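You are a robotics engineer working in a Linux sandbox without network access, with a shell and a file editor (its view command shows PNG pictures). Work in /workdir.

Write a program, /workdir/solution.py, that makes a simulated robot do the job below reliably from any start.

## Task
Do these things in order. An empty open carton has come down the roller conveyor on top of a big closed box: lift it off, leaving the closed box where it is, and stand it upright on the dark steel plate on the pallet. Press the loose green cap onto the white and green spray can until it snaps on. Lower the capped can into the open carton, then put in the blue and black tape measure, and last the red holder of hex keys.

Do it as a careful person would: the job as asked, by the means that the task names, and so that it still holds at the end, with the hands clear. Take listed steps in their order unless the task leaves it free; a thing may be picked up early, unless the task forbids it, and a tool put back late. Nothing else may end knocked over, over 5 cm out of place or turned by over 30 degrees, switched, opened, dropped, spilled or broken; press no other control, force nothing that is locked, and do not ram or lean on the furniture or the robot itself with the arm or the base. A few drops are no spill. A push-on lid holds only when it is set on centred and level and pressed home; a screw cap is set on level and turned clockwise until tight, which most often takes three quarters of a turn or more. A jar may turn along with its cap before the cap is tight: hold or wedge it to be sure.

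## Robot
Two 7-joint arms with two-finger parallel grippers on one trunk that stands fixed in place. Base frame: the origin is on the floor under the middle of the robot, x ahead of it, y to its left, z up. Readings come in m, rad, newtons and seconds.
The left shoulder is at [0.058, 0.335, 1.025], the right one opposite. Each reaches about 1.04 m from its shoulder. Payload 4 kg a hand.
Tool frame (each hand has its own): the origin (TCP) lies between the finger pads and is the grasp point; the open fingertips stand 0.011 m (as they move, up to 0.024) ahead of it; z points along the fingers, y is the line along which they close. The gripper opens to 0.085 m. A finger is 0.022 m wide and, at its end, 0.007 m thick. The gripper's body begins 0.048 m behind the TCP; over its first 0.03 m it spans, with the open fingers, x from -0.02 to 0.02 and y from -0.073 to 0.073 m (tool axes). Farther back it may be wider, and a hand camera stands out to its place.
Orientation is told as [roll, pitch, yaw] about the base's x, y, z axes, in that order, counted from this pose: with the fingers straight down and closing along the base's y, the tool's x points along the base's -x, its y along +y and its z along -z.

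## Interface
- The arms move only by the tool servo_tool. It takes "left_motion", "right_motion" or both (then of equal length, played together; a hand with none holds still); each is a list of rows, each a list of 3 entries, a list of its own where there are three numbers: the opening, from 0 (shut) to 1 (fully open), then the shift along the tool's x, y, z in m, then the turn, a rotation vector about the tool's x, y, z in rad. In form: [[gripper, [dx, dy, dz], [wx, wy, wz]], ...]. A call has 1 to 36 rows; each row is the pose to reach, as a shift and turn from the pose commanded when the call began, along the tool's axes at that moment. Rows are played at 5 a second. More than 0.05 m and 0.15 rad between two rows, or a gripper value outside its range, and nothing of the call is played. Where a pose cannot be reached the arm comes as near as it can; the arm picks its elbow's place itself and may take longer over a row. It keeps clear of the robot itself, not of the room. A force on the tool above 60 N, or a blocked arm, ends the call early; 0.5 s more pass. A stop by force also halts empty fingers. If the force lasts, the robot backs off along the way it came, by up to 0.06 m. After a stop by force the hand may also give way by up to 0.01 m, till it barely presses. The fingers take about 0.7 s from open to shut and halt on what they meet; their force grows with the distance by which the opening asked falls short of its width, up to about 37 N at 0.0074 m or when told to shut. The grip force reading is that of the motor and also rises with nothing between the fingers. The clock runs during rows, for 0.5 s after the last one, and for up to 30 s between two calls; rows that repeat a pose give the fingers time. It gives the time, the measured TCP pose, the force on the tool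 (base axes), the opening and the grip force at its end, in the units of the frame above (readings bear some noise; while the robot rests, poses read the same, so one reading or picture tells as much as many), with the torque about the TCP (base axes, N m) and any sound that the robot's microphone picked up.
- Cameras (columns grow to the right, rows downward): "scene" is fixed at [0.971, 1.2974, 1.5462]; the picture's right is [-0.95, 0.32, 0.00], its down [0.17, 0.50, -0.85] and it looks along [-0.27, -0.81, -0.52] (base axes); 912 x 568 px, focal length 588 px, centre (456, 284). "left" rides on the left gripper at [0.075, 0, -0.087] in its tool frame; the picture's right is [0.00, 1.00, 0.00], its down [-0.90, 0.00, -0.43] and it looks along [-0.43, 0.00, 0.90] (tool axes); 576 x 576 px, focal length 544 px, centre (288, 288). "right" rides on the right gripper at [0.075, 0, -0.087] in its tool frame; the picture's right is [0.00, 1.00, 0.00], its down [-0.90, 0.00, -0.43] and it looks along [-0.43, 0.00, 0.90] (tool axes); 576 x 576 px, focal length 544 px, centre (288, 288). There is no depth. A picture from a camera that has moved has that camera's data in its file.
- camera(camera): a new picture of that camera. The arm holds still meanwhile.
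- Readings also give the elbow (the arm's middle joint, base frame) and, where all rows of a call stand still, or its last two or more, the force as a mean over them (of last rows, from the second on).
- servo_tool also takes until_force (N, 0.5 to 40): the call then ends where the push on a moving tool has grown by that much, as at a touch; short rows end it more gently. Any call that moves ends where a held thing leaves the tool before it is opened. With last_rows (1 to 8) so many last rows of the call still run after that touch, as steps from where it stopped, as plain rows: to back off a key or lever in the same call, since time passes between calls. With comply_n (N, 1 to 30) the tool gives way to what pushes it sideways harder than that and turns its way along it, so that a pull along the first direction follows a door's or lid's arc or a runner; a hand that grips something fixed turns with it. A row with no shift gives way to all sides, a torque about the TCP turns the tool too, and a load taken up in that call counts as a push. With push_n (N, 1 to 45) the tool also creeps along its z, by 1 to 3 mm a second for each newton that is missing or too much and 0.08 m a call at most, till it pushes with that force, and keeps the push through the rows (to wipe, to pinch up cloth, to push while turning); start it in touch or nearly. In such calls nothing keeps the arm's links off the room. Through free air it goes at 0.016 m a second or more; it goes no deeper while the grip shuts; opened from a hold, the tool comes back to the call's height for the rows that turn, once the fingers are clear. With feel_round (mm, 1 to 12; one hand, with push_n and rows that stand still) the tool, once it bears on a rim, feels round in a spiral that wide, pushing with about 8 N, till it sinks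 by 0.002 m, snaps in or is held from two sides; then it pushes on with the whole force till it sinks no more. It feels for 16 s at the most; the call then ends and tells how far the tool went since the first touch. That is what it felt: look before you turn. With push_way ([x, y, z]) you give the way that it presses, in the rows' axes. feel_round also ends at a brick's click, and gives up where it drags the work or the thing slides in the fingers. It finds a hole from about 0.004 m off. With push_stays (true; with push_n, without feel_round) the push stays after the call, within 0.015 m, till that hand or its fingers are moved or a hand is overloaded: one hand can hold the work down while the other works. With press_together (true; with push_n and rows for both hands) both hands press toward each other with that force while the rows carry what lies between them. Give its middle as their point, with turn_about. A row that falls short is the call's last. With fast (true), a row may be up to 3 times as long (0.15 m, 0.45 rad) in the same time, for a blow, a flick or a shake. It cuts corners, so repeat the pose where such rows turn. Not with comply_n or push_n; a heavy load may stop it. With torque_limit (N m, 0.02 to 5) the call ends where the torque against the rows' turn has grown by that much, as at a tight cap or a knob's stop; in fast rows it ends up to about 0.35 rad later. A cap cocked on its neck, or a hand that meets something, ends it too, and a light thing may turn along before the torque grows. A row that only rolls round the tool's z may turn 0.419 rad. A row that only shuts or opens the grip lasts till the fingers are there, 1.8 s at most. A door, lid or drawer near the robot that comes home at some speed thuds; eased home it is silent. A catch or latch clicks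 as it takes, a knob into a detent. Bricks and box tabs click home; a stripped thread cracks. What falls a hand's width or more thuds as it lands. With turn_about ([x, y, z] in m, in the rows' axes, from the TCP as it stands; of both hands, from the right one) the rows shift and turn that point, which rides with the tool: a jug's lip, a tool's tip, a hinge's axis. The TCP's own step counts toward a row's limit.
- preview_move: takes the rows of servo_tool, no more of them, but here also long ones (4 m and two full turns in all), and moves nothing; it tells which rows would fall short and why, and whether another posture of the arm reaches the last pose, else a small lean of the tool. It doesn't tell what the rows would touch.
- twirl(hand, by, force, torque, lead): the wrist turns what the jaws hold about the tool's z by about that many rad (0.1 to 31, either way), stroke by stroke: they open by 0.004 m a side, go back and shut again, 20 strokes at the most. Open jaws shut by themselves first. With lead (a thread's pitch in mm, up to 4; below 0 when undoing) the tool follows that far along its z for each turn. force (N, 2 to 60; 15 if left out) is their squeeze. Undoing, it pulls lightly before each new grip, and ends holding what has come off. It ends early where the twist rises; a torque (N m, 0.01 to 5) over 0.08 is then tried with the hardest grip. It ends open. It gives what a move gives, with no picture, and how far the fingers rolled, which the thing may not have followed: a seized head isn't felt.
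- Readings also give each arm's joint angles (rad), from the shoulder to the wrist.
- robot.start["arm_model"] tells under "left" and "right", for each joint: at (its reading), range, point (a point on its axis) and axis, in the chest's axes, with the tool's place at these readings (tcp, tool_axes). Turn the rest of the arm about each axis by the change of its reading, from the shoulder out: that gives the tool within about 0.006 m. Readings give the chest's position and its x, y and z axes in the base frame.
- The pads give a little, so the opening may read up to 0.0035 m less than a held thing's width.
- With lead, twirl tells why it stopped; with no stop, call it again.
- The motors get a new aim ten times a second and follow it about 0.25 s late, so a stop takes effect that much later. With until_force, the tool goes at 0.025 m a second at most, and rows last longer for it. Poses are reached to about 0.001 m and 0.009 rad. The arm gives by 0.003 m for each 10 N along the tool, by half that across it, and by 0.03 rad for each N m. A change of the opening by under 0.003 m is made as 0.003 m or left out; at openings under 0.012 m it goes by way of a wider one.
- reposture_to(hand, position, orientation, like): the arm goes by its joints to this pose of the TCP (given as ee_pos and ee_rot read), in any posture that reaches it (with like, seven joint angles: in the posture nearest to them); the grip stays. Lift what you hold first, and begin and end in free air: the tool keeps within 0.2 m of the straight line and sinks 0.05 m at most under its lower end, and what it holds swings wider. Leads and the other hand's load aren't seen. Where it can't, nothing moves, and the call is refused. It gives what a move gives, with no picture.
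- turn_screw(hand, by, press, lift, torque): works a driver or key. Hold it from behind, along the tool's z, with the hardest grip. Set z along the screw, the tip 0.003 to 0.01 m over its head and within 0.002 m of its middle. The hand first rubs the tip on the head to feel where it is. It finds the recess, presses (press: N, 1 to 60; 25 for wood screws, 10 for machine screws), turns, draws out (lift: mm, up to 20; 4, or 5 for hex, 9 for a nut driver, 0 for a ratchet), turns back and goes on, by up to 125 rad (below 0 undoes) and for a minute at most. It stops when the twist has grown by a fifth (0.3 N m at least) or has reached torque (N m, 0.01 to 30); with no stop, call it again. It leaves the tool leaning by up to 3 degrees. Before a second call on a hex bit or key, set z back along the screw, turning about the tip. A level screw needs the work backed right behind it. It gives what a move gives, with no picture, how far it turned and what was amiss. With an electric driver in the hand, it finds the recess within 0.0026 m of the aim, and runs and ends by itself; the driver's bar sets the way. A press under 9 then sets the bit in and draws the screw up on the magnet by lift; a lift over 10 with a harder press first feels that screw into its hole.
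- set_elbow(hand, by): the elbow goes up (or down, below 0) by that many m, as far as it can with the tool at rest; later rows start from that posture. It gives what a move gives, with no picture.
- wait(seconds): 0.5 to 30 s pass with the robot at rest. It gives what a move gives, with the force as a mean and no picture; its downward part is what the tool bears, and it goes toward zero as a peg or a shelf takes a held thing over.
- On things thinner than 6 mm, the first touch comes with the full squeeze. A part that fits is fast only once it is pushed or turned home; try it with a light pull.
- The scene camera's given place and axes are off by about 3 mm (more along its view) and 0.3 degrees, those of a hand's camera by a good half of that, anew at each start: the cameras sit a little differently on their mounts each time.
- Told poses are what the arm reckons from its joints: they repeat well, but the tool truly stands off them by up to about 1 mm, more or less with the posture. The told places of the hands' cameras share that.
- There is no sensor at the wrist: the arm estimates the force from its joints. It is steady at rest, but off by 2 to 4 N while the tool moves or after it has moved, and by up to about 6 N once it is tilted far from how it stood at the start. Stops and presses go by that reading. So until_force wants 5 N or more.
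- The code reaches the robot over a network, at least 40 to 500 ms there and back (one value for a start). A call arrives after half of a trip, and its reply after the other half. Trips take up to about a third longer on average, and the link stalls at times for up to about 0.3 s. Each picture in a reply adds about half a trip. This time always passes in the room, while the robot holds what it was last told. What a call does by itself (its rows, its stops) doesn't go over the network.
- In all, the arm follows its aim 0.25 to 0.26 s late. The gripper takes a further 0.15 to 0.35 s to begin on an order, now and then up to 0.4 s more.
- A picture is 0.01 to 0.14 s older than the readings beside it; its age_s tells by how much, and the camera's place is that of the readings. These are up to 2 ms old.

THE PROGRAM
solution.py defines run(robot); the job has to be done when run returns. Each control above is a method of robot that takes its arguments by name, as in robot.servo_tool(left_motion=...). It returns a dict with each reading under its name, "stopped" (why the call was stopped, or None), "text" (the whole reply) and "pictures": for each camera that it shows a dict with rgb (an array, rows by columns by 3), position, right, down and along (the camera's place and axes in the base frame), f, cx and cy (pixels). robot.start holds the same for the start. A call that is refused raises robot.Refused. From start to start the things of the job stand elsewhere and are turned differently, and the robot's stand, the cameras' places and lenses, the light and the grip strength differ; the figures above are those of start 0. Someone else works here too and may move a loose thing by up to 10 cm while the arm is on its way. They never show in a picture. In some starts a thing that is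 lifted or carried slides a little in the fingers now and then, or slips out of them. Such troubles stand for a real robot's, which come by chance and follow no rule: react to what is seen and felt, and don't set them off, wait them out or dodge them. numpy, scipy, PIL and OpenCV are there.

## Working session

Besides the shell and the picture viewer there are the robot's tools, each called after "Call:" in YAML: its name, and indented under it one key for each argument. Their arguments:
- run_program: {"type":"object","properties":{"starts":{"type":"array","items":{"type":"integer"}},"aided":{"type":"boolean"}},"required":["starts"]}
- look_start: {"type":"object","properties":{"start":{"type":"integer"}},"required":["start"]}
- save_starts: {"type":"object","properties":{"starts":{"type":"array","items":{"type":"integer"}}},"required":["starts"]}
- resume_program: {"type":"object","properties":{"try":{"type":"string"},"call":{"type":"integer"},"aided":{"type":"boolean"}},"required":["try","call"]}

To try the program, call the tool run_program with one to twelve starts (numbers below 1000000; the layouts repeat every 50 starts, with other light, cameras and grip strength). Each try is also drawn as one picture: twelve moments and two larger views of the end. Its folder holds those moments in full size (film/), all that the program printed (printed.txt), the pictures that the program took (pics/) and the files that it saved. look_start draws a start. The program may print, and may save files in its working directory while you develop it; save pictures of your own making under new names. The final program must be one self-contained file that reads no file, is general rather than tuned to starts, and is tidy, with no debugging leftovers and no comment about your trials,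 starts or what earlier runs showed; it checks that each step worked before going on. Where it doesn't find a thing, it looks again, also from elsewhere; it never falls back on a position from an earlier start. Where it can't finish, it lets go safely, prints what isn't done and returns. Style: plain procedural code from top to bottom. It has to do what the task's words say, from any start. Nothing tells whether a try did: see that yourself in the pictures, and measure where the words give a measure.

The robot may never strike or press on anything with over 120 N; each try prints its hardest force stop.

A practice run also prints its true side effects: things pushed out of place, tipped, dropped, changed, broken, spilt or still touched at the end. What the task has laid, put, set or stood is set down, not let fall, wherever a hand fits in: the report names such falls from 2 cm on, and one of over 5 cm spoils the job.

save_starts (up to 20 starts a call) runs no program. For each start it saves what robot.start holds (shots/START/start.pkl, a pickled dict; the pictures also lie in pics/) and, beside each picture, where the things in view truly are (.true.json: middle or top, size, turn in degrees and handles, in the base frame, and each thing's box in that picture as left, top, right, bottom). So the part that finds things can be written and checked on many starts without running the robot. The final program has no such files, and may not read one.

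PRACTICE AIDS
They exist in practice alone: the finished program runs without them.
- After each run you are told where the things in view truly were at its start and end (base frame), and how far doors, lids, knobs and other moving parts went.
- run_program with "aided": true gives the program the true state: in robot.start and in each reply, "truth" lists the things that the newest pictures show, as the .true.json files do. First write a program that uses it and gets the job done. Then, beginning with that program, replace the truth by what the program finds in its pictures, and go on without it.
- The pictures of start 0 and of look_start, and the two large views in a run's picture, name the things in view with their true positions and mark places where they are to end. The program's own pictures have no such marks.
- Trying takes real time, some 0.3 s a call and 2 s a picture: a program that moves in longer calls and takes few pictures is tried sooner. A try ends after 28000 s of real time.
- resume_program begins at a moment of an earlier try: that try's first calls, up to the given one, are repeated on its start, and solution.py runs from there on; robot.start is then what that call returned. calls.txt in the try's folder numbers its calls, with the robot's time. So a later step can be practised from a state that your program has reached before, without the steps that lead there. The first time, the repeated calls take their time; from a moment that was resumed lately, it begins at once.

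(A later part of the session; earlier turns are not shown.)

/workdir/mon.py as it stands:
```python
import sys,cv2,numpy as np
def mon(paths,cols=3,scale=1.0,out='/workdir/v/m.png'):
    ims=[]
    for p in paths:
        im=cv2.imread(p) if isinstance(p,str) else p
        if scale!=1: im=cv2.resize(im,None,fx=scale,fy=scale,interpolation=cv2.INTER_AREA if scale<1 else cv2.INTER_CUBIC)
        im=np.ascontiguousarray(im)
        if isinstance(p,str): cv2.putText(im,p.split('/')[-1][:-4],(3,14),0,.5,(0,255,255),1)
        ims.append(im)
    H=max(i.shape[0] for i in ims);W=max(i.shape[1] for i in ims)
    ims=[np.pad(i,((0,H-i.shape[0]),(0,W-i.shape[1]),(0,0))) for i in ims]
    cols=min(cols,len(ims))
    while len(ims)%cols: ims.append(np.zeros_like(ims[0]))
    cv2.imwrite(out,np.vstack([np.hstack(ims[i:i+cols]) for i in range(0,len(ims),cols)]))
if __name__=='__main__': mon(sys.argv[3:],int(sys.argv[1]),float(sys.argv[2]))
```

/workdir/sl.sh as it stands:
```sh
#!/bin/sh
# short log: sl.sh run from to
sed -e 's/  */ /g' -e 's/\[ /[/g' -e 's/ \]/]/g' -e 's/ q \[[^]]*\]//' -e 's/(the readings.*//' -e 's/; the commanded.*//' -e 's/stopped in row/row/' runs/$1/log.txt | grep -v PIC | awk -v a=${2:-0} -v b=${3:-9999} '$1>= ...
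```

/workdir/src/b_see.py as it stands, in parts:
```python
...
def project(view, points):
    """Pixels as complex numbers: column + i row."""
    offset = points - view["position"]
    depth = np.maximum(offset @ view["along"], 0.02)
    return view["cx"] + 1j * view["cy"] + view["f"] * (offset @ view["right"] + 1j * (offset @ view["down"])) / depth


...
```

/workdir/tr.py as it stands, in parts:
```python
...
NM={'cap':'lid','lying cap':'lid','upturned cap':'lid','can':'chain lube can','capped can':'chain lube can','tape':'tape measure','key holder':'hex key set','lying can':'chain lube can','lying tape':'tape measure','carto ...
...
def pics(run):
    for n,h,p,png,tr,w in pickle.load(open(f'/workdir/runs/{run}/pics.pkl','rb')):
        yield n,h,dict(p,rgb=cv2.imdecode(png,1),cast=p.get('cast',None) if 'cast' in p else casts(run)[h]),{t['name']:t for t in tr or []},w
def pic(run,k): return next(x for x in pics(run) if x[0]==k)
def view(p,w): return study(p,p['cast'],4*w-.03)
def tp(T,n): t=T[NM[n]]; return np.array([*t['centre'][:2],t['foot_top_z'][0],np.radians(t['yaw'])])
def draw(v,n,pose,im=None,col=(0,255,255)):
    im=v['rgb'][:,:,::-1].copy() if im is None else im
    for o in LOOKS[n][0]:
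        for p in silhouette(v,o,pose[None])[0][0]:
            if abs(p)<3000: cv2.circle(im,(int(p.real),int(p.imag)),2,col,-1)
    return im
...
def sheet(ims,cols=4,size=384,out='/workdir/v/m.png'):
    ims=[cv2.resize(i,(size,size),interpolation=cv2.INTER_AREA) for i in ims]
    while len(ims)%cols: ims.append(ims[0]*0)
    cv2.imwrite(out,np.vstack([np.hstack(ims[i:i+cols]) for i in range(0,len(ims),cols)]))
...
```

Call:
run_program:
  starts: [14,18,19,20,21,23,34,2]
  aided: true

```text
start 14: the program ran to its end; ended at 481 s after 230 calls; force stops 0; side effects: none; picture: runs/025_start14/film.png
truly, at the start (base frame, m): open cardboard box middle [0.922, 0.478, 0.93], turned -135.0 degrees; steel plate top [0.63, -0.912, 0.728], turned -135.0 degrees; chain lube can middle [0.493, -0.45, 0.809], turned 120.0 degrees; tape measure middle [0.649, -0.512, 0.761], turned -165.0 degrees; hex key set middle [0.738, -0.57, 0.742], turned 90.0 degrees; cardboard box middle [0.926, 0.477, 0.695], turned -135.0 degrees
truly, at the end (base frame, m): open cardboard box middle [0.29, -0.825, 0.818], turned 89.0 degrees; steel plate top [0.63, -0.912, 0.728], turned -135.0 degrees; chain lube can middle [0.235, -0.917, 0.815], turned -92.0 degrees; tape measure middle [0.313, -0.854, 0.767], turned 90.0 degrees; hex key set middle [0.269, -0.767, 0.748], turned 180.0 degrees; cardboard box middle [0.926, 0.477, 0.695], turned -135.0 degrees; lid middle [0.235, -0.917, 0.887], turned 86.0 degrees
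FORCED DROP of the cap
FORCED DROP of the capped can
FORCED DROP of the tape
FORCED DROP of the key holder
All done.

start 18: the program ran to its end; ended at 157 s after 71 calls; force stops 0; side effects: none; picture: runs/025_start18/film.png
truly, at the start (base frame, m): open cardboard box middle [0.922, 0.478, 0.93], turned -135.0 degrees; steel plate top [0.63, -0.912, 0.728], turned -135.0 degrees; chain lube can middle [0.431, -0.467, 0.809], turned -141.0 degrees; tape measure middle [0.541, -0.453, 0.761], turned 30.0 degrees; hex key set middle [0.743, -0.45, 0.742], turned -69.0 degrees; cardboard box middle [0.926, 0.477, 0.695], turned -135.0 degrees
truly, at the end (base frame, m): open cardboard box middle [0.289, -0.825, 0.818], turned 99.0 degrees; steel plate top [0.63, -0.912, 0.728], turned -135.0 degrees; chain lube can middle [0.431, -0.467, 0.809], turned -141.0 degrees; tape measure middle [0.541, -0.453, 0.761], turned 30.0 degrees; hex key set middle [0.743, -0.45, 0.742], turned -69.0 degrees; cardboard box middle [0.926, 0.477, 0.695], turned -135.0 degrees; lid middle [0.43, -0.467, 0.882], turned -160.0 degrees
FORCED DROP of the cap
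The cap on the can is out of reach.
The cap on the can is out of reach.
The cap on the can is out of reach.
The cap on the can is out of reach.
The cap on the can is out of reach.
Not done: capping the can, packing the can, packing the tape measure, packing the hex keys

start 19: the program ran to its end; ended at 542 s after 240 calls; force stops 0; side effects: tape measure was dropped, not set down; tape measure was let fall 19 cm into its place; picture: runs/025_start19/film.png
truly, at the start (base frame, m): open cardboard box middle [0.264, 0.94, 0.93], turned -90.0 degrees; steel plate top [1.04, -0.25, 0.728], turned -90.0 degrees; chain lube can middle [0.566, -0.15, 0.809], turned -9.0 degrees; tape measure middle [0.656, -0.02, 0.761], turned 33.0 degrees; hex key set middle [0.695, -0.134, 0.742], turned 148.0 degrees; cardboard box middle [0.267, 0.942, 0.695], turned -90.0 degrees
truly, at the end (base frame, m): open cardboard box middle [0.646, -0.484, 0.818], turned 87.0 degrees; steel plate top [1.04, -0.25, 0.728], turned -90.0 degrees; chain lube can middle [0.604, -0.403, 0.815], turned -160.0 degrees; tape measure middle [0.702, -0.466, 0.767], turned 41.0 degrees; hex key set middle [0.656, -0.537, 0.748], turned 179.0 degrees; cardboard box middle [0.267, 0.942, 0.695], turned -90.0 degrees; lid middle [0.604, -0.403, 0.887], turned 141.0 degrees
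FORCED DROP of the cap
The cap slipped out of the right hand.
FORCED DROP of the capped can
FORCED DROP of the tape
FORCED DROP of the key holder
The fingers met something on their way to the key holder.
All done.

start 20: the program ran to its end; ended at 436 s after 219 calls; force stops 0; side effects: none; picture: runs/025_start20/film.png
truly, at the start (base frame, m): open cardboard box middle [0.922, 0.478, 0.93], turned -135.0 degrees; steel plate top [0.63, -0.912, 0.728], turned -135.0 degrees; chain lube can middle [0.545, -0.503, 0.809], turned -70.0 degrees; tape measure middle [0.68, -0.423, 0.761], turned -122.0 degrees; hex key set middle [0.792, -0.506, 0.742], turned -155.0 degrees; cardboard box middle [0.926, 0.477, 0.695], turned -135.0 degrees
truly, at the end (base frame, m): open cardboard box middle [0.292, -0.829, 0.818], turned 89.0 degrees; steel plate top [0.63, -0.912, 0.728], turned -135.0 degrees; chain lube can middle [0.286, -0.783, 0.767], turned -139.0 degrees; tape measure middle [0.368, -0.734, 0.75], turned -93.0 degrees; hex key set middle [0.274, -0.891, 0.748], turned 179.0 degrees; cardboard box middle [0.926, 0.477, 0.695], turned -135.0 degrees
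The carton slipped out of the right hand.
FORCED DROP of the cap
The cap slipped out of the right hand.
FORCED DROP of the capped can
The lying can slipped out of the right hand.
FORCED DROP of the tape
FORCED DROP of the key holder
All done.

start 21: the program ran to its end; ended at 476 s after 231 calls; force stops 0; side effects: none; picture: runs/025_start21/film.png
truly, at the start (base frame, m): open cardboard box middle [0.922, 0.478, 0.93], turned -135.0 degrees; steel plate top [0.629, -0.912, 0.728], turned -135.0 degrees; chain lube can middle [0.573, -0.52, 0.809], turned 82.0 degrees; tape measure middle [0.736, -0.357, 0.761], turned 44.0 degrees; hex key set middle [0.772, -0.544, 0.742], turned -36.0 degrees; cardboard box middle [0.926, 0.477, 0.695], turned -135.0 degrees
truly, at the end (base frame, m): open cardboard box middle [0.289, -0.829, 0.818], turned 90.0 degrees; steel plate top [0.629, -0.912, 0.728], turned -135.0 degrees; chain lube can middle [0.258, -0.761, 0.767], turned 45.0 degrees; tape measure middle [0.243, -0.861, 0.767], turned 0.0 degrees; hex key set middle [0.331, -0.923, 0.748], turned -46.0 degrees; cardboard box middle [0.926, 0.477, 0.695], turned -135.0 degrees
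FORCED DROP of the cap
FORCED DROP of the capped can
FORCED DROP of the tape
FORCED DROP of the key holder
All done.

start 23: the program ran to its end; ended at 427 s after 210 calls; force stops 0; side effects: none; picture: runs/025_start23/film.png
truly, at the start (base frame, m): open cardboard box middle [0.922, 0.478, 0.93], turned -135.0 degrees; steel plate top [0.63, -0.912, 0.728], turned -135.0 degrees; chain lube can middle [0.405, -0.508, 0.809], turned -43.0 degrees; tape measure middle [0.731, -0.509, 0.761], turned 171.0 degrees; hex key set middle [0.617, -0.508, 0.742], turned -128.0 degrees; cardboard box middle [0.926, 0.477, 0.695], turned -135.0 degrees
truly, at the end (base frame, m): open cardboard box middle [0.288, -0.821, 0.818], turned 90.0 degrees; steel plate top [0.63, -0.912, 0.728], turned -135.0 degrees; chain lube can middle [0.231, -0.911, 0.815], turned 122.0 degrees; tape measure middle [0.31, -0.859, 0.75], turned 90.0 degrees; hex key set middle [0.292, -0.751, 0.748], turned 134.0 degrees; cardboard box middle [0.926, 0.477, 0.695], turned -135.0 degrees; lid middle [0.231, -0.911, 0.887], turned -18.0 degrees
FORCED DROP of the cap
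FORCED DROP of the capped can
FORCED DROP of the tape
FORCED DROP of the key holder
The key holder slipped out of the right hand.
All done.

start 34: the program ran to its end; ended at 353 s after 177 calls; force stops 0; side effects: lube was dropped, not set down; picture: runs/025_start34/film.png
truly, at the start (base frame, m): open cardboard box middle [0.364, 0.74, 0.93], turned -90.0 degrees; steel plate top [1.14, -0.45, 0.728], turned -90.0 degrees; chain lube can middle [0.86, -0.14, 0.809], turned 101.0 degrees; tape measure middle [0.81, -0.231, 0.761], turned 158.0 degrees; hex key set middle [0.958, -0.015, 0.742], turned -99.0 degrees; cardboard box middle [0.367, 0.742, 0.695], turned -90.0 degrees
truly, at the end (base frame, m): open cardboard box middle [0.753, -0.521, 0.818], turned 89.0 degrees; steel plate top [1.14, -0.45, 0.728], turned -90.0 degrees; chain lube can middle [0.853, 0.008, 0.761], turned -18.0 degrees; tape measure middle [0.81, -0.231, 0.761], turned 158.0 degrees; hex key set middle [0.958, -0.015, 0.742], turned -99.0 degrees; cardboard box middle [0.367, 0.742, 0.695], turned -90.0 degrees
FORCED DROP of the cap
FORCED DROP of the capped can
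The lying can is out of reach.
The lying can is out of reach.
The lying can is out of reach.
The lying can is out of reach.
The lying can is out of reach.
Not done: packing the can, packing the tape measure, packing the hex keys

start 2: the program ran to its end; ended at 310 s after 155 calls; force stops 0; side effects: tape measure was dropped, not set down; tape measure was let fall 23 cm into its place; picture: runs/025_start2/film.png
truly, at the start (base frame, m): open cardboard box middle [0.922, 0.478, 0.93], turned -135.0 degrees; steel plate top [0.63, -0.912, 0.728], turned -135.0 degrees; chain lube can middle [0.506, -0.539, 0.809], turned -80.0 degrees; tape measure middle [0.851, -0.486, 0.761], turned -113.0 degrees; hex key set middle [0.734, -0.591, 0.742], turned -25.0 degrees; cardboard box middle [0.926, 0.477, 0.695], turned -135.0 degrees
truly, at the end (base frame, m): open cardboard box middle [0.289, -0.827, 0.818], turned 89.0 degrees; steel plate top [0.63, -0.912, 0.728], turned -135.0 degrees; chain lube can middle [0.268, -0.765, 0.767], turned 44.0 degrees; tape measure middle [0.647, -0.551, 0.744], turned 174.0 degrees; hex key set middle [0.734, -0.591, 0.742], turned -25.0 degrees; cardboard box middle [0.926, 0.477, 0.695], turned -135.0 degrees
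FORCED DROP of the cap
FORCED DROP of the capped can
FORCED DROP of the tape
The lying tape is out of reach.
The lying tape is out of reach.
The lying tape is out of reach.
The lying tape is out of reach.
The lying tape is out of reach.
Not done: packing the tape measure, packing the hex keys
```

```bash
cd /workdir && cat > ev.sh <<'E'
#!/bin/sh
# events: ev.sh run [from]
echo "== $1"; sed -e 's/  */ /g' -e 's/\[ /[/g' -e 's/ \]/]/g' runs/$1/log.txt | awk -v a=${2:-100} -v b=${3:-9999} '$1>=a && $1<=b' | grep -E "MISHAP|detect|hold |REFUSED|pop" | grep -v "detect carton" | sed -e 's/detect //' -e 's/ \[[^]]*\] err/ err/' -e 's/MISHAP/!!/' | uniq -f1 | cut -c1-110
E
chmod +x ev.sh; for s in 14 18 19 2; do ./ev.sh 025_start$s; done
```

```text
== 025_start14
 108.1 hold cap [-0. -0. -0. 0.262] tilt 0 worth 1.00
 129.2 !! FORCED DROP of the cap
 131.6 can 0.52 err [-2.5 1.4 -2.5] yaw 0 tilt 0
 131.6 capped can 0.12 err [-33.4 55. -2.5] yaw 0 tilt 0
 133.7 cap 0.55 err [-3.4 3.9 -2.5] yaw 0 tilt 180
 133.7 lying cap 0.35 err [-8.6 6.9 -2.5] yaw 16 tilt 180
 137.1 cap 0.66 err [-3.6 1.8 -2.5] yaw 0 tilt 180
 137.1 lying cap 0.39 err [-5.4 3.2 -2.5] yaw 68 tilt 180
 137.1 hold upturned cap [-0. -0. -0. 5.236] tilt 65 worth 0.62
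 172.5 cap 0.25 err [-7.3 5.9 3.5] yaw -0 tilt 90
 172.5 lying cap 0.57 err [-1.5 1.1 3.5] yaw 90 tilt 90
 176.9 cap 0.30 err [-5.5 3.9 3.5] yaw -0 tilt 90
 176.9 lying cap 0.58 err [0.3 -0.2 3.5] yaw -90 tilt 90
 176.9 hold lying cap [0. -0. -0. 3.142] tilt 65 worth 0.98
 211.7 cap 0.65 err [-1.2 1.1 -2.5] yaw 0 tilt 0
 211.7 lying cap 0.24 err [-4.1 0.2 -2.5] yaw 70 tilt 0
 215.9 cap 0.73 err [-0.9 0. -2.5] yaw 0 tilt 0
 215.9 lying cap 0.26 err [4.6 4.4 -2.5] yaw 85 tilt 0
 215.9 hold cap [-0. -0. -0. 0.] tilt 0 worth 1.00
 243.1 hold capped can [-0. -0. -0. 6.021] tilt 0 worth 1.00
 255.2 hold capped can [-0. -0. -0. 6.021] tilt 0 worth 0.80
 276.3 !! FORCED DROP of the capped can
 280.4 capped can 0.59 err [-1.6 2.9 -7.2] yaw -0 tilt 0
 280.4 hold capped can [-0. -0. -0. 0.785] tilt 8 worth 0.58
 329.7 capped can 0.64 err [-1.6 0.4 -7.2] yaw -0 tilt 0
 329.7 hold tape [-0. -0. -0. 0.] tilt 0 worth 0.74
 353.5 !! FORCED DROP of the tape
 360.4 tape 0.50 err [-2.7 1. -1.2] yaw -1 tilt 1
 360.4 lying tape 0.14 err [1.1 -11.5 -1.2] yaw 2 tilt 1
 360.4 hold tape [-0. -0. -0. 0.] tilt 0 worth 0.73
 401.6 tape 0.50 err [-0.3 1.1 -7.2] yaw 1 tilt 1
 401.6 hold key holder [-0. 0. 0. 3.142] tilt 15 worth 0.56
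 424.7 !! FORCED DROP of the key holder
 434.7 key holder 0.50 err [-0.2 0.4 -1.2] yaw -1 tilt 0
 434.7 hold key holder [0. 0. 0. 3.142] tilt 8 worth 0.56
 480.7 key holder 0.39 err [0.3 3.5 -7.2] yaw 1 tilt 0
== 025_start18
 110.7 hold cap [-0. -0. -0. 0.262] tilt 0 worth 1.00
 135.3 !! FORCED DROP of the cap
 139.4 can 0.12 err [-147.5 6.6 1.7] yaw -0 tilt 0
 139.4 capped can 0.60 err [0.1 0.9 1.7] yaw -0 tilt 0
 139.4 hold capped can None tilt 0 worth -1.00
 139.4 !! The cap on the can is out of reach.
 142.3 can 0.11 err [-148.6 21.6 1.7] yaw -0 tilt 0
 142.3 capped can 0.60 err [-0.2 0.5 1.7] yaw -0 tilt 0
 142.3 hold capped can None tilt 0 worth -1.00
 142.3 !! The cap on the can is out of reach.
 145.2 can 0.12 err [-148.2 22.6 1.7] yaw -0 tilt 0
 145.2 capped can 0.60 err [-0.1 0.5 1.7] yaw -0 tilt 0
 145.2 hold capped can None tilt 0 worth -1.00
 145.2 !! The cap on the can is out of reach.
 148.4 can 0.11 err [-148.3 121.1 1.7] yaw -0 tilt 0
 148.4 capped can 0.60 err [-0.2 0.5 1.7] yaw -0 tilt 0
 148.4 hold capped can None tilt 0 worth -1.00
 148.4 !! The cap on the can is out of reach.
 151.1 can 0.12 err [-148.3 121.2 1.7] yaw -0 tilt 0
 151.1 capped can 0.60 err [-0.2 0.6 1.7] yaw -0 tilt 0
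 151.1 hold capped can None tilt 0 worth -1.00
 151.1 !! The cap on the can is out of reach.
== 025_start19
 126.8 hold cap [-0. -0. -0. 0.785] tilt 8 worth 1.00
 151.1 !! FORCED DROP of the cap
 153.4 can 0.52 err [1.8 -2.2 1.5] yaw 0 tilt 0
 153.4 capped can 0.13 err [-1.8 58.4 1.5] yaw 0 tilt 0
 158.0 cap 0.66 err [3.1 -1.8 1.5] yaw -0 tilt 0
 158.0 lying cap 0.24 err [2.2 -5.4 1.5] yaw 15 tilt 0
 162.7 cap 0.73 err [2.1 -1.4 1.5] yaw -0 tilt 0
 162.7 lying cap 0.26 err [6.9 5.2 1.5] yaw -17 tilt 0
 162.7 hold cap [-0. -0. -0. 5.76] tilt 38 worth 0.97
 178.4 !! The cap slipped out of the right hand.
 187.1 can 0.51 err [1.6 -2.3 1.2] yaw 0 tilt 0
 187.1 capped can 0.12 err [-16.7 54.4 1.2] yaw 0 tilt 0
 191.6 cap 0.65 err [2.5 -2.4 1.2] yaw -0 tilt 0
 191.6 lying cap 0.24 err [-4.9 -2.1 1.2] yaw -78 tilt 0
 196.1 cap 0.73 err [1.1 -2. 1.2] yaw -0 tilt 0
 196.1 lying cap 0.25 err [-0.3 3.6 1.2] yaw 27 tilt 0
 196.1 hold cap [-0. -0. -0. 5.76] tilt 38 worth 0.97
 230.2 hold capped can [-0. -0. -0. 0.262] tilt 0 worth 1.00
 250.7 hold capped can [-0. -0. -0. 0.262] tilt 0 worth 0.79
 274.0 !! FORCED DROP of the capped can
 279.7 capped can 0.58 err [-0.2 -1.5 -6.9] yaw 0 tilt 0
 279.7 hold capped can [-0. -0. -0. 0.785] tilt 0 worth 0.55
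 324.9 capped can 0.60 err [-0.2 -0.8 -6.9] yaw -0 tilt 0
 324.9 hold tape [-0. -0. -0. 0.] tilt 15 worth 0.97
 355.6 !! FORCED DROP of the tape
 363.1 tape 0.39 err [0.4 -4.9 -6.9] yaw -1 tilt 1
 363.1 hold tape [-0. -0. -0. 0.] tilt 38 worth 0.41
 408.2 tape 0.48 err [0.9 -4.7 -6.9] yaw -2 tilt 1
 408.2 hold key holder [-0. 0. 0. 3.142] tilt 8 worth 0.97
 435.6 !! FORCED DROP of the key holder
 441.4 key holder 0.44 err [1.6 -1.3 -0.9] yaw 0 tilt 0
 441.4 hold key holder None tilt 0 worth -1.00
 441.4 hold key holder [-0.006 0.01 0. 3.491] tilt 30 worth 0.32
 452.5 !! The fingers met something on their way to the key holder.
 462.0 key holder 0.44 err [1.5 -1.6 -0.9] yaw 0 tilt 0
 462.0 hold key holder None tilt 0 worth -1.00
 462.0 hold key holder [-0.006 0.01 0. 3.491] tilt 30 worth 0.47
 495.5 key holder 0.40 err [1.7 -2.5 -0.9] yaw -0 tilt 0
 495.5 hold key holder [-0. 0. 0. 3.142] tilt 15 worth 0.74
 541.1 key holder 0.49 err [0.2 -5.5 -6.9] yaw 0 tilt 0
== 025_start2
 110.2 hold cap [-0. -0. -0. 0.262] tilt 0 worth 1.00
 129.8 !! FORCED DROP of the cap
 131.8 can 0.48 err [-1.2 2.9 0.1] yaw 0 tilt 0
 131.8 capped can 0.12 err [22. 61.6 0.1] yaw 0 tilt 0
 133.8 cap 0.61 err [0.5 3.3 0.1] yaw -0 tilt 0
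 133.8 lying cap 0.35 err [0.9 4. 0.1] yaw -52 tilt 0
 137.2 cap 0.71 err [0.3 2.7 0.1] yaw -0 tilt 0
 137.2 lying cap 0.37 err [-2.4 3.6 0.1] yaw -49 tilt 0
 137.2 hold cap [-0. -0. -0. 0.785] tilt 0 worth 0.97
 164.6 hold capped can [-0. -0. -0. 5.76] tilt 0 worth 1.00
 176.8 hold capped can [-0. -0. -0. 5.76] tilt 0 worth 0.80
 194.9 !! FORCED DROP of the capped can
 199.0 capped can 0.05 err [-3.2 -41.2 -0.9] yaw 0 tilt 90
 199.0 lying can 0.54 err [-1.2 -1.3 -0.9] yaw 90 tilt 90
 199.0 hold lying can [0. 0. 0. 3.142] tilt 0 worth 0.74
 238.7 capped can 0.09 err [42.8 -55.3 -0.9] yaw -0 tilt 90
 238.7 lying can 0.55 err [7. -3.8 -0.9] yaw -89 tilt 90
 238.7 hold tape None tilt 0 worth -1.00
 238.7 hold tape [-0.004 -0.01 -0. -0.559] tilt 38 worth 0.98
 262.6 !! FORCED DROP of the tape
 272.8 tape 0.23 err [0.9 17. 0.1] yaw 0 tilt 90
 272.8 lying tape 0.41 err [0.4 5.1 0.1] yaw 10 tilt 90
 272.8 hold lying tape None tilt 0 worth -1.00
 272.8 !! The lying tape is out of reach.
 281.5 tape 0.34 err [1. 20.5 0.1] yaw 1 tilt 90
 281.5 lying tape 0.44 err [0.4 4.5 0.1] yaw 8 tilt 90
 281.5 hold lying tape None tilt 0 worth -1.00
 281.5 !! The lying tape is out of reach.
 289.0 tape 0.36 err [1.4 20.6 0.1] yaw 1 tilt 90
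 289.0 lying tape 0.44 err [0.5 4.7 0.1] yaw 7 tilt 90
 289.0 hold lying tape None tilt 0 worth -1.00
 289.0 !! The lying tape is out of reach.
 296.8 tape 0.36 err [1.1 20.3 0.1] yaw 1 tilt 90
 296.8 lying tape 0.46 err [0.2 4.4 0.1] yaw 6 tilt 90
 296.8 hold lying tape None tilt 0 worth -1.00
 296.8 !! The lying tape is out of reach.
 304.4 tape 0.37 err [1.5 20.5 0.1] yaw -1 tilt 90
 304.4 lying tape 0.44 err [0.1 4.4 0.1] yaw -7 tilt 90
 304.4 hold lying tape None tilt 0 worth -1.00
 304.4 !! The lying tape is out of reach.
```

```bash
cd /workdir && ./sl.sh 025_start19 345 409 150; for s in 20 21 23 34; do ./ev.sh 025_start$s 130| grep -v " cap 0\| can 0.[01]"; done
```

```text
 345.4 #149 servo r 3 [0.658 -0.023 0.818] w0.0320/45 F [0. -0. -2.] 
 347.4 #150 servo r 6 [0.657 -0.022 0.99] w0.0320/44 F [-0. -1. -3.] 
 351.9 #151 servo r 17 [0.668 -0.492 0.986] w0.0320/45 F [-0. -1. -2.] 
 353.8 #152 servo r 3 [0.669 -0.491 0.971] w0.0848/0 F [0. -0. 1.] thud 
 355.6 #153 wait r 0 [0.669 -0.491 0.971] w0.0848/0 F [0. -0. 1.] 
 355.6 MISHAP FORCED DROP of the tape
 359.6 #154 repos r 0 [0.609 -0.474 1.246] w0.0848/0 F [2. -1. 0.] 
 359.6 detect carton 0.42 [0.645 -0.483 0.727 1.556] err [-2.3 -5.5 -0.9] yaw 0 tilt 0
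 363.1 #156 repos r 0 [0.633 -0.482 1.166] w0.0848/0 F [1. 1. 1.] 
 363.1 detect tape 0.39 [0.707 -0.518 0.727 0.3] err [0.4 -4.9 -6.9] yaw -1 tilt 1
 363.1 hold tape [-0. -0. -0. 0.] tilt 38 worth 0.41
 366.3 #158 servo r 1 [0.633 -0.482 1.166] w0.0660/0 F [1. 1. 1.] 
 368.2 #159 servo r 5 [0.663 -0.532 0.977] w0.0660/0 F [2. -1. 2.] 
 368.2 refit tape 0.35 [0.707 -0.514 0.727 0.324] err [0. -1.2 -6.9] yaw 1 tilt 1
 370.9 #161 servo r 4 [0.663 -0.527 0.834] w0.0660/0 F [-1. 0. 2.] 
 370.9 refit tape 0.30 [0.714 -0.517 0.727 0.299] err [7.4 -4. -6.9] yaw -1 tilt 1
 373.0 #163 servo r 1 [0.672 -0.532 0.833] w0.0660/0 F [1. -0. 2.] 
 376.8 #164 servo r 15 [0.714 -0.516 0.774] w0.0660/0 F [-0. -0. 3.] 
 379.1 #165 servo r 1 [0.714 -0.516 0.774] w0.0328/44 F [-1. 1. 3.] 
 380.6 #166 servo r 3 [0.714 -0.517 0.819] w0.0328/45 F [0. -1. 0.] 
 382.8 #167 servo r 6 [0.716 -0.516 0.989] w0.0328/45 F [1. 0. 1.] 
 385.4 #168 servo r 7 [0.705 -0.454 0.989] w0.0328/45 F [2. -2. 0.] 
 393.3 #169 servo r 36 [0.705 -0.454 0.811] w0.0324/44 F [-1. -1. -1.] 
 394.9 #170 servo r 4 [0.705 -0.454 0.792] w0.0324/45 F [-0. -1. -0.] 
 398.2 #171 servo r 18 [0.704 -0.454 0.774] w0.0324/44 F [0. -2. 0.] row 12 (right hand): the force on the tool changed by as much as was asked
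 399.6 #172 servo r 1 [0.705 -0.454 0.774] w0.0464/0 F [0. -1. 2.] 
 402.4 #173 servo r 10 [0.705 -0.454 0.989] w0.0464/0 F [1. -0. 3.] 
 404.0 #174 servo r 1 [0.705 -0.455 0.988] w0.0853/0 F [1. -0. 3.] 
 408.2 #175 repos r 0 [0.61 -0.474 1.246] w0.0853/0 F [1. -0. 0.] 
 408.2 detect carton 0.42 [0.645 -0.483 0.727 1.554] err [-2.3 -5.4 -0.9] yaw 0 tilt 0
 408.2 detect tape 0.48 [0.702 -0.463 0.727 0.741] err [0.9 -4.7 -6.9] yaw -2 tilt 1
 408.2 STEP pack key holder
 408.2 hold key holder [-0. 0. 0. 3.142] tilt 8 worth 0.97
== 025_start20
 139.5 hold cap [-0. -0. -0. 0.262] tilt 0 worth 1.00
 159.2 !! FORCED DROP of the cap
 161.6 can 0.51 err [2.1 2.5 -0.5] yaw 0 tilt 0
 168.1 hold cap [-0. -0. -0. 5.236] tilt 38 worth 0.97
 185.7 !! The cap slipped out of the right hand.
 191.0 can 0.53 err [1.7 2.6 -1.6] yaw 0 tilt 0
 198.4 hold cap [-0. -0. -0. 6.021] tilt 0 worth 1.00
 223.1 hold capped can [-0. -0. -0. 6.021] tilt 0 worth 1.00
 235.3 hold capped can [-0. -0. -0. 6.021] tilt 0 worth 0.80
 251.2 !! FORCED DROP of the capped can
 258.1 lying can 0.45 err [-21.9 7.7 12.7] yaw -89 tilt 90
 258.1 hold lying can [-0. 0. 0. 3.142] tilt 0 worth 0.74
 273.2 !! The lying can slipped out of the right hand.
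 283.8 lying can 0.58 err [-3.1 3.6 11.7] yaw 90 tilt 90
 283.8 hold lying can [-0. 0. 0. 3.142] tilt 0 worth 0.74
 322.6 lying can 0.55 err [-0.6 5.5 5.7] yaw 90 tilt 90
 322.6 hold tape [-0. -0. -0. 0.] tilt 0 worth 0.96
 353.7 !! FORCED DROP of the tape
 360.3 tape 0.23 err [0.9 -8.4 -6.3] yaw 89 tilt 90
 360.3 lying tape 0.39 err [2.8 10.9 -6.3] yaw -87 tilt 90
 360.3 hold lying tape None tilt 0 worth -1.00
 360.3 hold key holder [-0. -0. -0. 0.] tilt 30 worth 0.97
 385.9 !! FORCED DROP of the key holder
 393.4 key holder 0.52 err [3.9 2.8 -0.3] yaw 1 tilt 0
 393.4 hold key holder [-0. 0. 0. 3.142] tilt 8 worth 0.77
 436.3 key holder 0.44 err [4.2 -1.3 -6.3] yaw -1 tilt 0
== 025_start21
 130.8 !! FORCED DROP of the cap
 133.0 can 0.49 err [-1.4 0.9 -2.9] yaw -0 tilt 0
 139.0 hold upturned cap [-0. -0. -0. 0.262] tilt 65 worth 0.51
 190.7 hold lying cap [0. -0. -0. 3.142] tilt 65 worth 0.98
 228.9 hold cap [-0. -0. -0. 0.] tilt 0 worth 1.00
 253.3 hold capped can [-0. -0. -0. 6.021] tilt 0 worth 1.00
 264.8 hold capped can [-0. -0. -0. 6.021] tilt 0 worth 0.80
 282.6 !! FORCED DROP of the capped can
 287.4 lying can 0.47 err [27. -1.2 13.4] yaw 90 tilt 90
 287.4 hold lying can [-0. 0. -0. 0.] tilt 0 worth 0.74
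 325.9 lying can 0.54 err [2.6 -2.3 7.4] yaw 90 tilt 90
 325.9 hold tape [-0. -0. -0. 0.] tilt 8 worth 0.83
 352.5 !! FORCED DROP of the tape
 359.5 tape 0.49 err [-2.4 -0.7 -0.6] yaw -2 tilt 1
 359.5 lying tape 0.13 err [-7.7 8.8 -0.6] yaw 3 tilt 1
 359.5 hold tape [-0. -0. -0. 0.] tilt 0 worth 0.76
 402.9 tape 0.55 err [-0.5 0.2 -6.6] yaw -0 tilt 1
 402.9 lying tape 0.07 err [-0.6 -11.2 -6.6] yaw 5 tilt 1
 402.9 hold key holder [-0. 0. 0. 3.142] tilt 30 worth 0.49
 425.0 !! FORCED DROP of the key holder
 433.7 key holder 0.45 err [-2.2 0.3 -0.6] yaw 0 tilt 0
 433.7 hold key holder [-0. 0. -0. 0.] tilt 30 worth 0.49
 476.4 key holder 0.43 err [-0.5 -2.1 -6.6] yaw 0 tilt 0
== 025_start23
 131.4 can 0.48 err [-1.1 -0.5 -2.2] yaw 0 tilt 0
 137.9 hold cap [-0. -0. -0. 0.] tilt 0 worth 1.00
 163.9 hold capped can [-0. -0. -0. 5.76] tilt 0 worth 1.00
 176.3 hold capped can [-0. -0. -0. 5.76] tilt 0 worth 0.80
 196.6 !! FORCED DROP of the capped can
 201.0 capped can 0.62 err [-1. 1.4 -6.1] yaw 0 tilt 0
 201.0 hold capped can [-0. -0. -0. 0.785] tilt 8 worth 0.58
 250.0 capped can 0.64 err [-1.6 -1.2 -6.1] yaw 0 tilt 0
 250.0 hold tape [-0. 0. 0. 3.142] tilt 15 worth 0.84
 273.6 !! FORCED DROP of the tape
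 282.1 tape 0.14 err [-16.1 6.8 -0.1] yaw 83 tilt 90
 282.1 lying tape 0.37 err [1.6 -1.1 -0.1] yaw 0 tilt 90
 282.1 hold lying tape [-0. 0. -0. 0.] tilt 8 worth 0.69
 324.1 tape 0.08 err [0.5 27.2 -6.1] yaw -86 tilt 90
 324.1 lying tape 0.38 err [-0.4 5.8 -6.1] yaw 1 tilt 90
 324.1 hold key holder [-0. -0. -0. 0.] tilt 0 worth 0.96
 355.2 !! FORCED DROP of the key holder
 362.2 key holder 0.40 err [-0.6 2.2 -6.1] yaw 1 tilt 0
 362.2 hold key holder [-0. 0. 0. 3.142] tilt 0 worth 0.68
 378.3 !! The key holder slipped out of the right hand.
 386.3 key holder 0.42 err [-0.6 1.3 -6.1] yaw 1 tilt 0
 386.3 hold key holder [-0. 0. 0. 3.142] tilt 0 worth 0.50
 426.4 key holder 0.42 err [-0.7 1.8 -6.1] yaw 1 tilt 0
== 025_start34
 134.8 hold lying cap [0. -0. -0. 3.142] tilt 65 worth 0.97
 172.9 hold upturned cap [-0. -0. -0. 6.021] tilt 65 worth 0.99
 210.1 hold lying cap [0. 0. 0. 0.] tilt 65 worth 0.26
 249.0 hold cap [-0. -0. -0. 0.262] tilt 30 worth 0.89
 274.5 hold capped can [-0. -0. -0. 0.262] tilt 45 worth 1.00
 288.4 hold capped can [-0. -0. -0. 0.262] tilt 30 worth 0.90
 304.7 !! FORCED DROP of the capped can
 310.0 lying can 0.58 err [4.2 7.1 5.3] yaw -89 tilt 90
 310.0 hold lying can None tilt 0 worth -1.00
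 310.0 !! The lying can is out of reach.
 317.9 lying can 0.58 err [3.5 8.1 5.3] yaw -88 tilt 90
 317.9 hold lying can None tilt 0 worth -1.00
 317.9 !! The lying can is out of reach.
 327.4 lying can 0.57 err [3.5 8.4 5.3] yaw -88 tilt 90
 327.4 hold lying can None tilt 0 worth -1.00
 327.4 !! The lying can is out of reach.
 336.8 lying can 0.56 err [3.4 7.9 5.3] yaw -88 tilt 90
 336.8 hold lying can None tilt 0 worth -1.00
 336.8 !! The lying can is out of reach.
 345.9 lying can 0.58 err [3.9 8.3 5.3] yaw -88 tilt 90
 345.9 hold lying can None tilt 0 worth -1.00
 345.9 !! The lying can is out of reach.
```

```bash
cd /workdir && grep "left the tool" runs/01[3-9]*/log.txt runs/02[4-9]*/log.txt | sed -e 's/  */ /g' -e 's/\[ /[/g' -e 's/ w0.*\] / /' -e 's/(the readings.*//; s/runs.//; s/.log.txt//; s/: the held.*//; s/stopped in//' | cut -c1-120; ./sl.sh 025_start19 441 463 170
```

```text
013_start0: 43.9 #21 repos l 0 [0.758 0.435 1.022] stopped (left hand)
018_start32: 383.3 #166 servo r 21 [0.66 -0.224 0.968] thud  row 8 (right hand)
018_start32: 383.3 MISHAP The right arm  row 8 (right hand)
018_start44: 97.0 #35 servo r 2 [0.169 -0.824 0.938]  row 2 (right hand)
018_start44: 97.0 MISHAP The right arm  row 2 (right hand)
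018_start5: 218.5 #91 servo r 18 [0.453 -0.715 0.987] thud  row 10 (right hand)
018_start5: 218.5 MISHAP The right arm  row 10 (right hand)
018_start7: 185.2 #91 servo r 22 [0.628 -0.66 0.986] thud  row 8 (right hand)
018_start7: 185.2 MISHAP The right arm  row 8 (right hand)
018_start7: 296.7 #145 servo r 6 [0.631 -0.31 0.929] thud  row 5 (right hand)
018_start7: 296.7 MISHAP The right arm  row 5 (right hand)
024_start11: 91.0 #37 servo r 35 [0.188 -0.84 1.096] thud  row 31 (right hand)
024_start11: 225.8 #114 servo r 6 [0.736 -0.459 0.926]  row 4 (right hand)
024_start11: 250.8 #128 servo r 6 [0.733 -0.461 0.948]  row 5 (right hand)
024_start32: 127.6 #54 servo r 3 [0.59 0.119 0.799]  row 3 (right hand)
024_start32: 156.7 #70 servo r 10 [0.585 -0.101 0.988] thud  row 7 (right hand)
024_start44: 176.6 #80 servo r 3 [0.64 -0.529 0.929]  row 3 (right hand)
025_start19: 178.4 #72 servo r 3 [0.533 -0.07 0.789]  row 2 (right hand)
025_start19: 211.0 #87 servo r 1 [0.534 -0.071 0.766]  row 1 (right hand)
025_start20: 96.7 #37 servo r 35 [0.201 -0.818 1.093] thud  row 30 (right hand)
025_start20: 185.7 #87 servo r 8 [0.432 -0.47 0.984] thud  row 8 (right hand)
025_start20: 273.2 #142 servo r 6 [0.389 -0.468 0.814]  row 1 (right hand)
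025_start23: 378.3 #184 servo r 6 [0.285 -0.744 0.939]  row 5 (right hand)
025_start34: 119.9 #53 servo r 1 [0.64 -0.028 0.758]  row 1 (right hand)
 441.4 #191 repos r 0 [0.638 -0.31 1.164] w0.0853/0 F [-0. 0. 3.] 
 441.4 detect key holder 0.44 [0.705 -0.267 0.727 2.113] err [1.6 -1.3 -0.9] yaw 0 tilt 0
 441.4 hold key holder None tilt 0 worth -1.00
 441.4 hold key holder [-0.006 0.01 0. 3.491] tilt 30 worth 0.32
 445.1 #193 servo r 6 [0.668 -0.233 0.977] w0.0853/0 F [2. 0. 2.] 
 445.1 refit key holder 0.43 [0.707 -0.275 0.727 2.112] err [3.6 -9.3 -0.9] yaw -0 tilt 0
 447.4 #195 servo r 4 [0.672 -0.241 0.821] w0.0853/0 F [1. 0. 0.] 
 447.4 refit key holder 0.36 [0.708 -0.274 0.727 2.113] err [5.5 -8.1 -0.9] yaw 0 tilt 0
 449.3 #197 servo r 1 [0.673 -0.24 0.821] w0.0853/0 F [0. -0. 1.] 
 452.5 #198 servo r 16 [0.691 -0.255 0.782] w0.0853/0 F [-0. 1. 1.] row 12 (right hand): the force on the tool changed by as much as was asked
 452.5 MISHAP The fingers met something on their way to the key holder.
 454.7 #199 servo r 7 [0.69 -0.256 0.977] w0.0853/0 F [1. -0. -0.] 
 458.5 #200 repos r 0 [0.609 -0.475 1.246] w0.0853/0 F [1. 1. 1.] 
 458.5 detect carton 0.42 [0.645 -0.486 0.727 1.555] err [-2.3 -5.8 -0.9] yaw 0 tilt 0
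 462.0 #202 repos r 0 [0.651 -0.279 1.163] w0.0853/0 F [1. -0. 2.] 
 462.0 detect key holder 0.44 [0.704 -0.268 0.727 2.114] err [1.5 -1.6 -0.9] yaw 0 tilt 0
 462.0 hold key holder None tilt 0 worth -1.00
 462.0 hold key holder [-0.006 0.01 0. 3.491] tilt 30 worth 0.47
```

```bash
cd /workdir && ./sl.sh 025_start19 168 179 150; ./sl.sh 025_start19 205 218 150; ./sl.sh 025_start34 115 126 150;  ./sl.sh 025_start20 176 186 150; grep -n "CAP_GRIP\|0.062" src_v1/*.py
```

```text
 170.2 #67 servo r 4 [0.494 -0.048 0.826] w0.0853/0 F [0. 1. 1.] 
 170.2 refit cap 0.72 [0.534 -0.071 0.729 0.] err [-0.2 -0.8 1.2] yaw -0 tilt 0
 170.2 plate err 1.2
 172.0 #69 servo r 1 [0.494 -0.048 0.825] w0.0853/0 F [-0. 1. 2.] 
 175.9 #70 servo r 15 [0.534 -0.071 0.766] w0.0853/0 F [1. 1. 2.] 
 177.3 #71 servo r 1 [0.534 -0.071 0.766] w0.0616/16 F [1. 1. 2.] 
 178.4 #72 servo r 3 [0.533 -0.07 0.789] w0.0640/9 F [1. 1. 1.] row 2 (right hand): the held thing left the tool
 178.4 MISHAP The cap slipped out of the right hand.
 208.7 #86 servo r 15 [0.534 -0.072 0.766] w0.0853/0 F [0. 1. 2.] 
 211.0 #87 servo r 1 [0.534 -0.071 0.766] w0.0633/6 F [-0. 1. 2.] row 1 (right hand): the held thing left the tool
 212.4 #88 servo r 3 [0.534 -0.072 0.811] w0.0633/4 F [1. 2. 1.] 
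 214.5 #89 servo r 6 [0.533 -0.071 0.98] w0.0633/4 F [2. -0. 0.] 
 217.1 #90 servo r 8 [0.452 -0.183 0.988] w0.0633/4 F [1. -1. 3.] 
 217.1 refit cap 0.63 [0.451 -0.184 0.957 0.] err [-1.6 -2.1 6.5] yaw 0 tilt 1
 217.1 refit can 0.49 [0.568 -0.152 0.729 0.] err [1.9 -1.9 1.4] yaw 0 tilt 0
 117.5 #52 servo r 15 [0.64 -0.028 0.757] w0.0852/0 F [1. -0. -1.] 
 119.9 #53 servo r 1 [0.64 -0.028 0.758] w0.0636/5 F [1. -1. -1.] row 1 (right hand): the held thing left the tool
 121.1 #54 servo r 3 [0.64 -0.028 0.802] w0.0636/4 F [1. 0. -2.] 
 122.8 #55 servo r 6 [0.641 -0.028 0.973] w0.0636/4 F [0. -1. -2.] 
 124.3 #56 servo r 4 [0.723 -0.12 0.982] w0.0852/0 F [1. 0. -1.] thud 
 125.9 #57 wait r 0 [0.723 -0.12 0.983] w0.0852/0 F [0. 0. -0.] 
 125.9 MISHAP FORCED DROP of the cap
 179.1 #83 servo r 15 [0.528 -0.419 0.763] w0.0853/0 F [2. 2. 3.] 
 180.4 #84 servo r 1 [0.528 -0.419 0.763] w0.0635/5 F [-1. 0. 2.] 
 181.6 #85 servo r 3 [0.528 -0.419 0.808] w0.0635/5 F [0. 1. 1.] 
 183.3 #86 servo r 6 [0.528 -0.419 0.978] w0.0635/5 F [-1. 1. 1.] 
 185.7 #87 servo r 8 [0.432 -0.47 0.984] w0.0621/0 F [-0. 0. 1.] thud row 8 (right hand): the held thing left the tool
 185.7 MISHAP The cap slipped out of the right hand.
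src_v1/a_base.py:38:CAP_GRIP = 0.062
src_v1/d_job.py:258:    width = grip("right", CAP_GRIP if name == "cap" else 0)
```

```bash
cd /workdir && python3 -c "
from tr import *
ims=[]
for r,k,nm in (('025_start19',194,'key holder'),('025_start19',196,'key holder'),('025_start19',162,'tape'),):
    n,h,p,T,w=pic(r,k); v=view(p,w); ims.append(draw(v,nm,tp(T,nm),col=(255,0,255)))
for r,nm in (('025_start2','lying tape'),('025_start20','lying tape'),('025_start21','lying can')):
    for n,h,p,T,w in pics(r):
        t=T.get(NM[nm])
        if t and (t.get('tilt') or 0)>80 and abs(project(p,tp(T,nm)[:3])-288-288j)<100:
            ims.append(p['rgb'][:,:,::-1].copy()); break
sheet(ims,3,512)"
```

```text
(no output)
```

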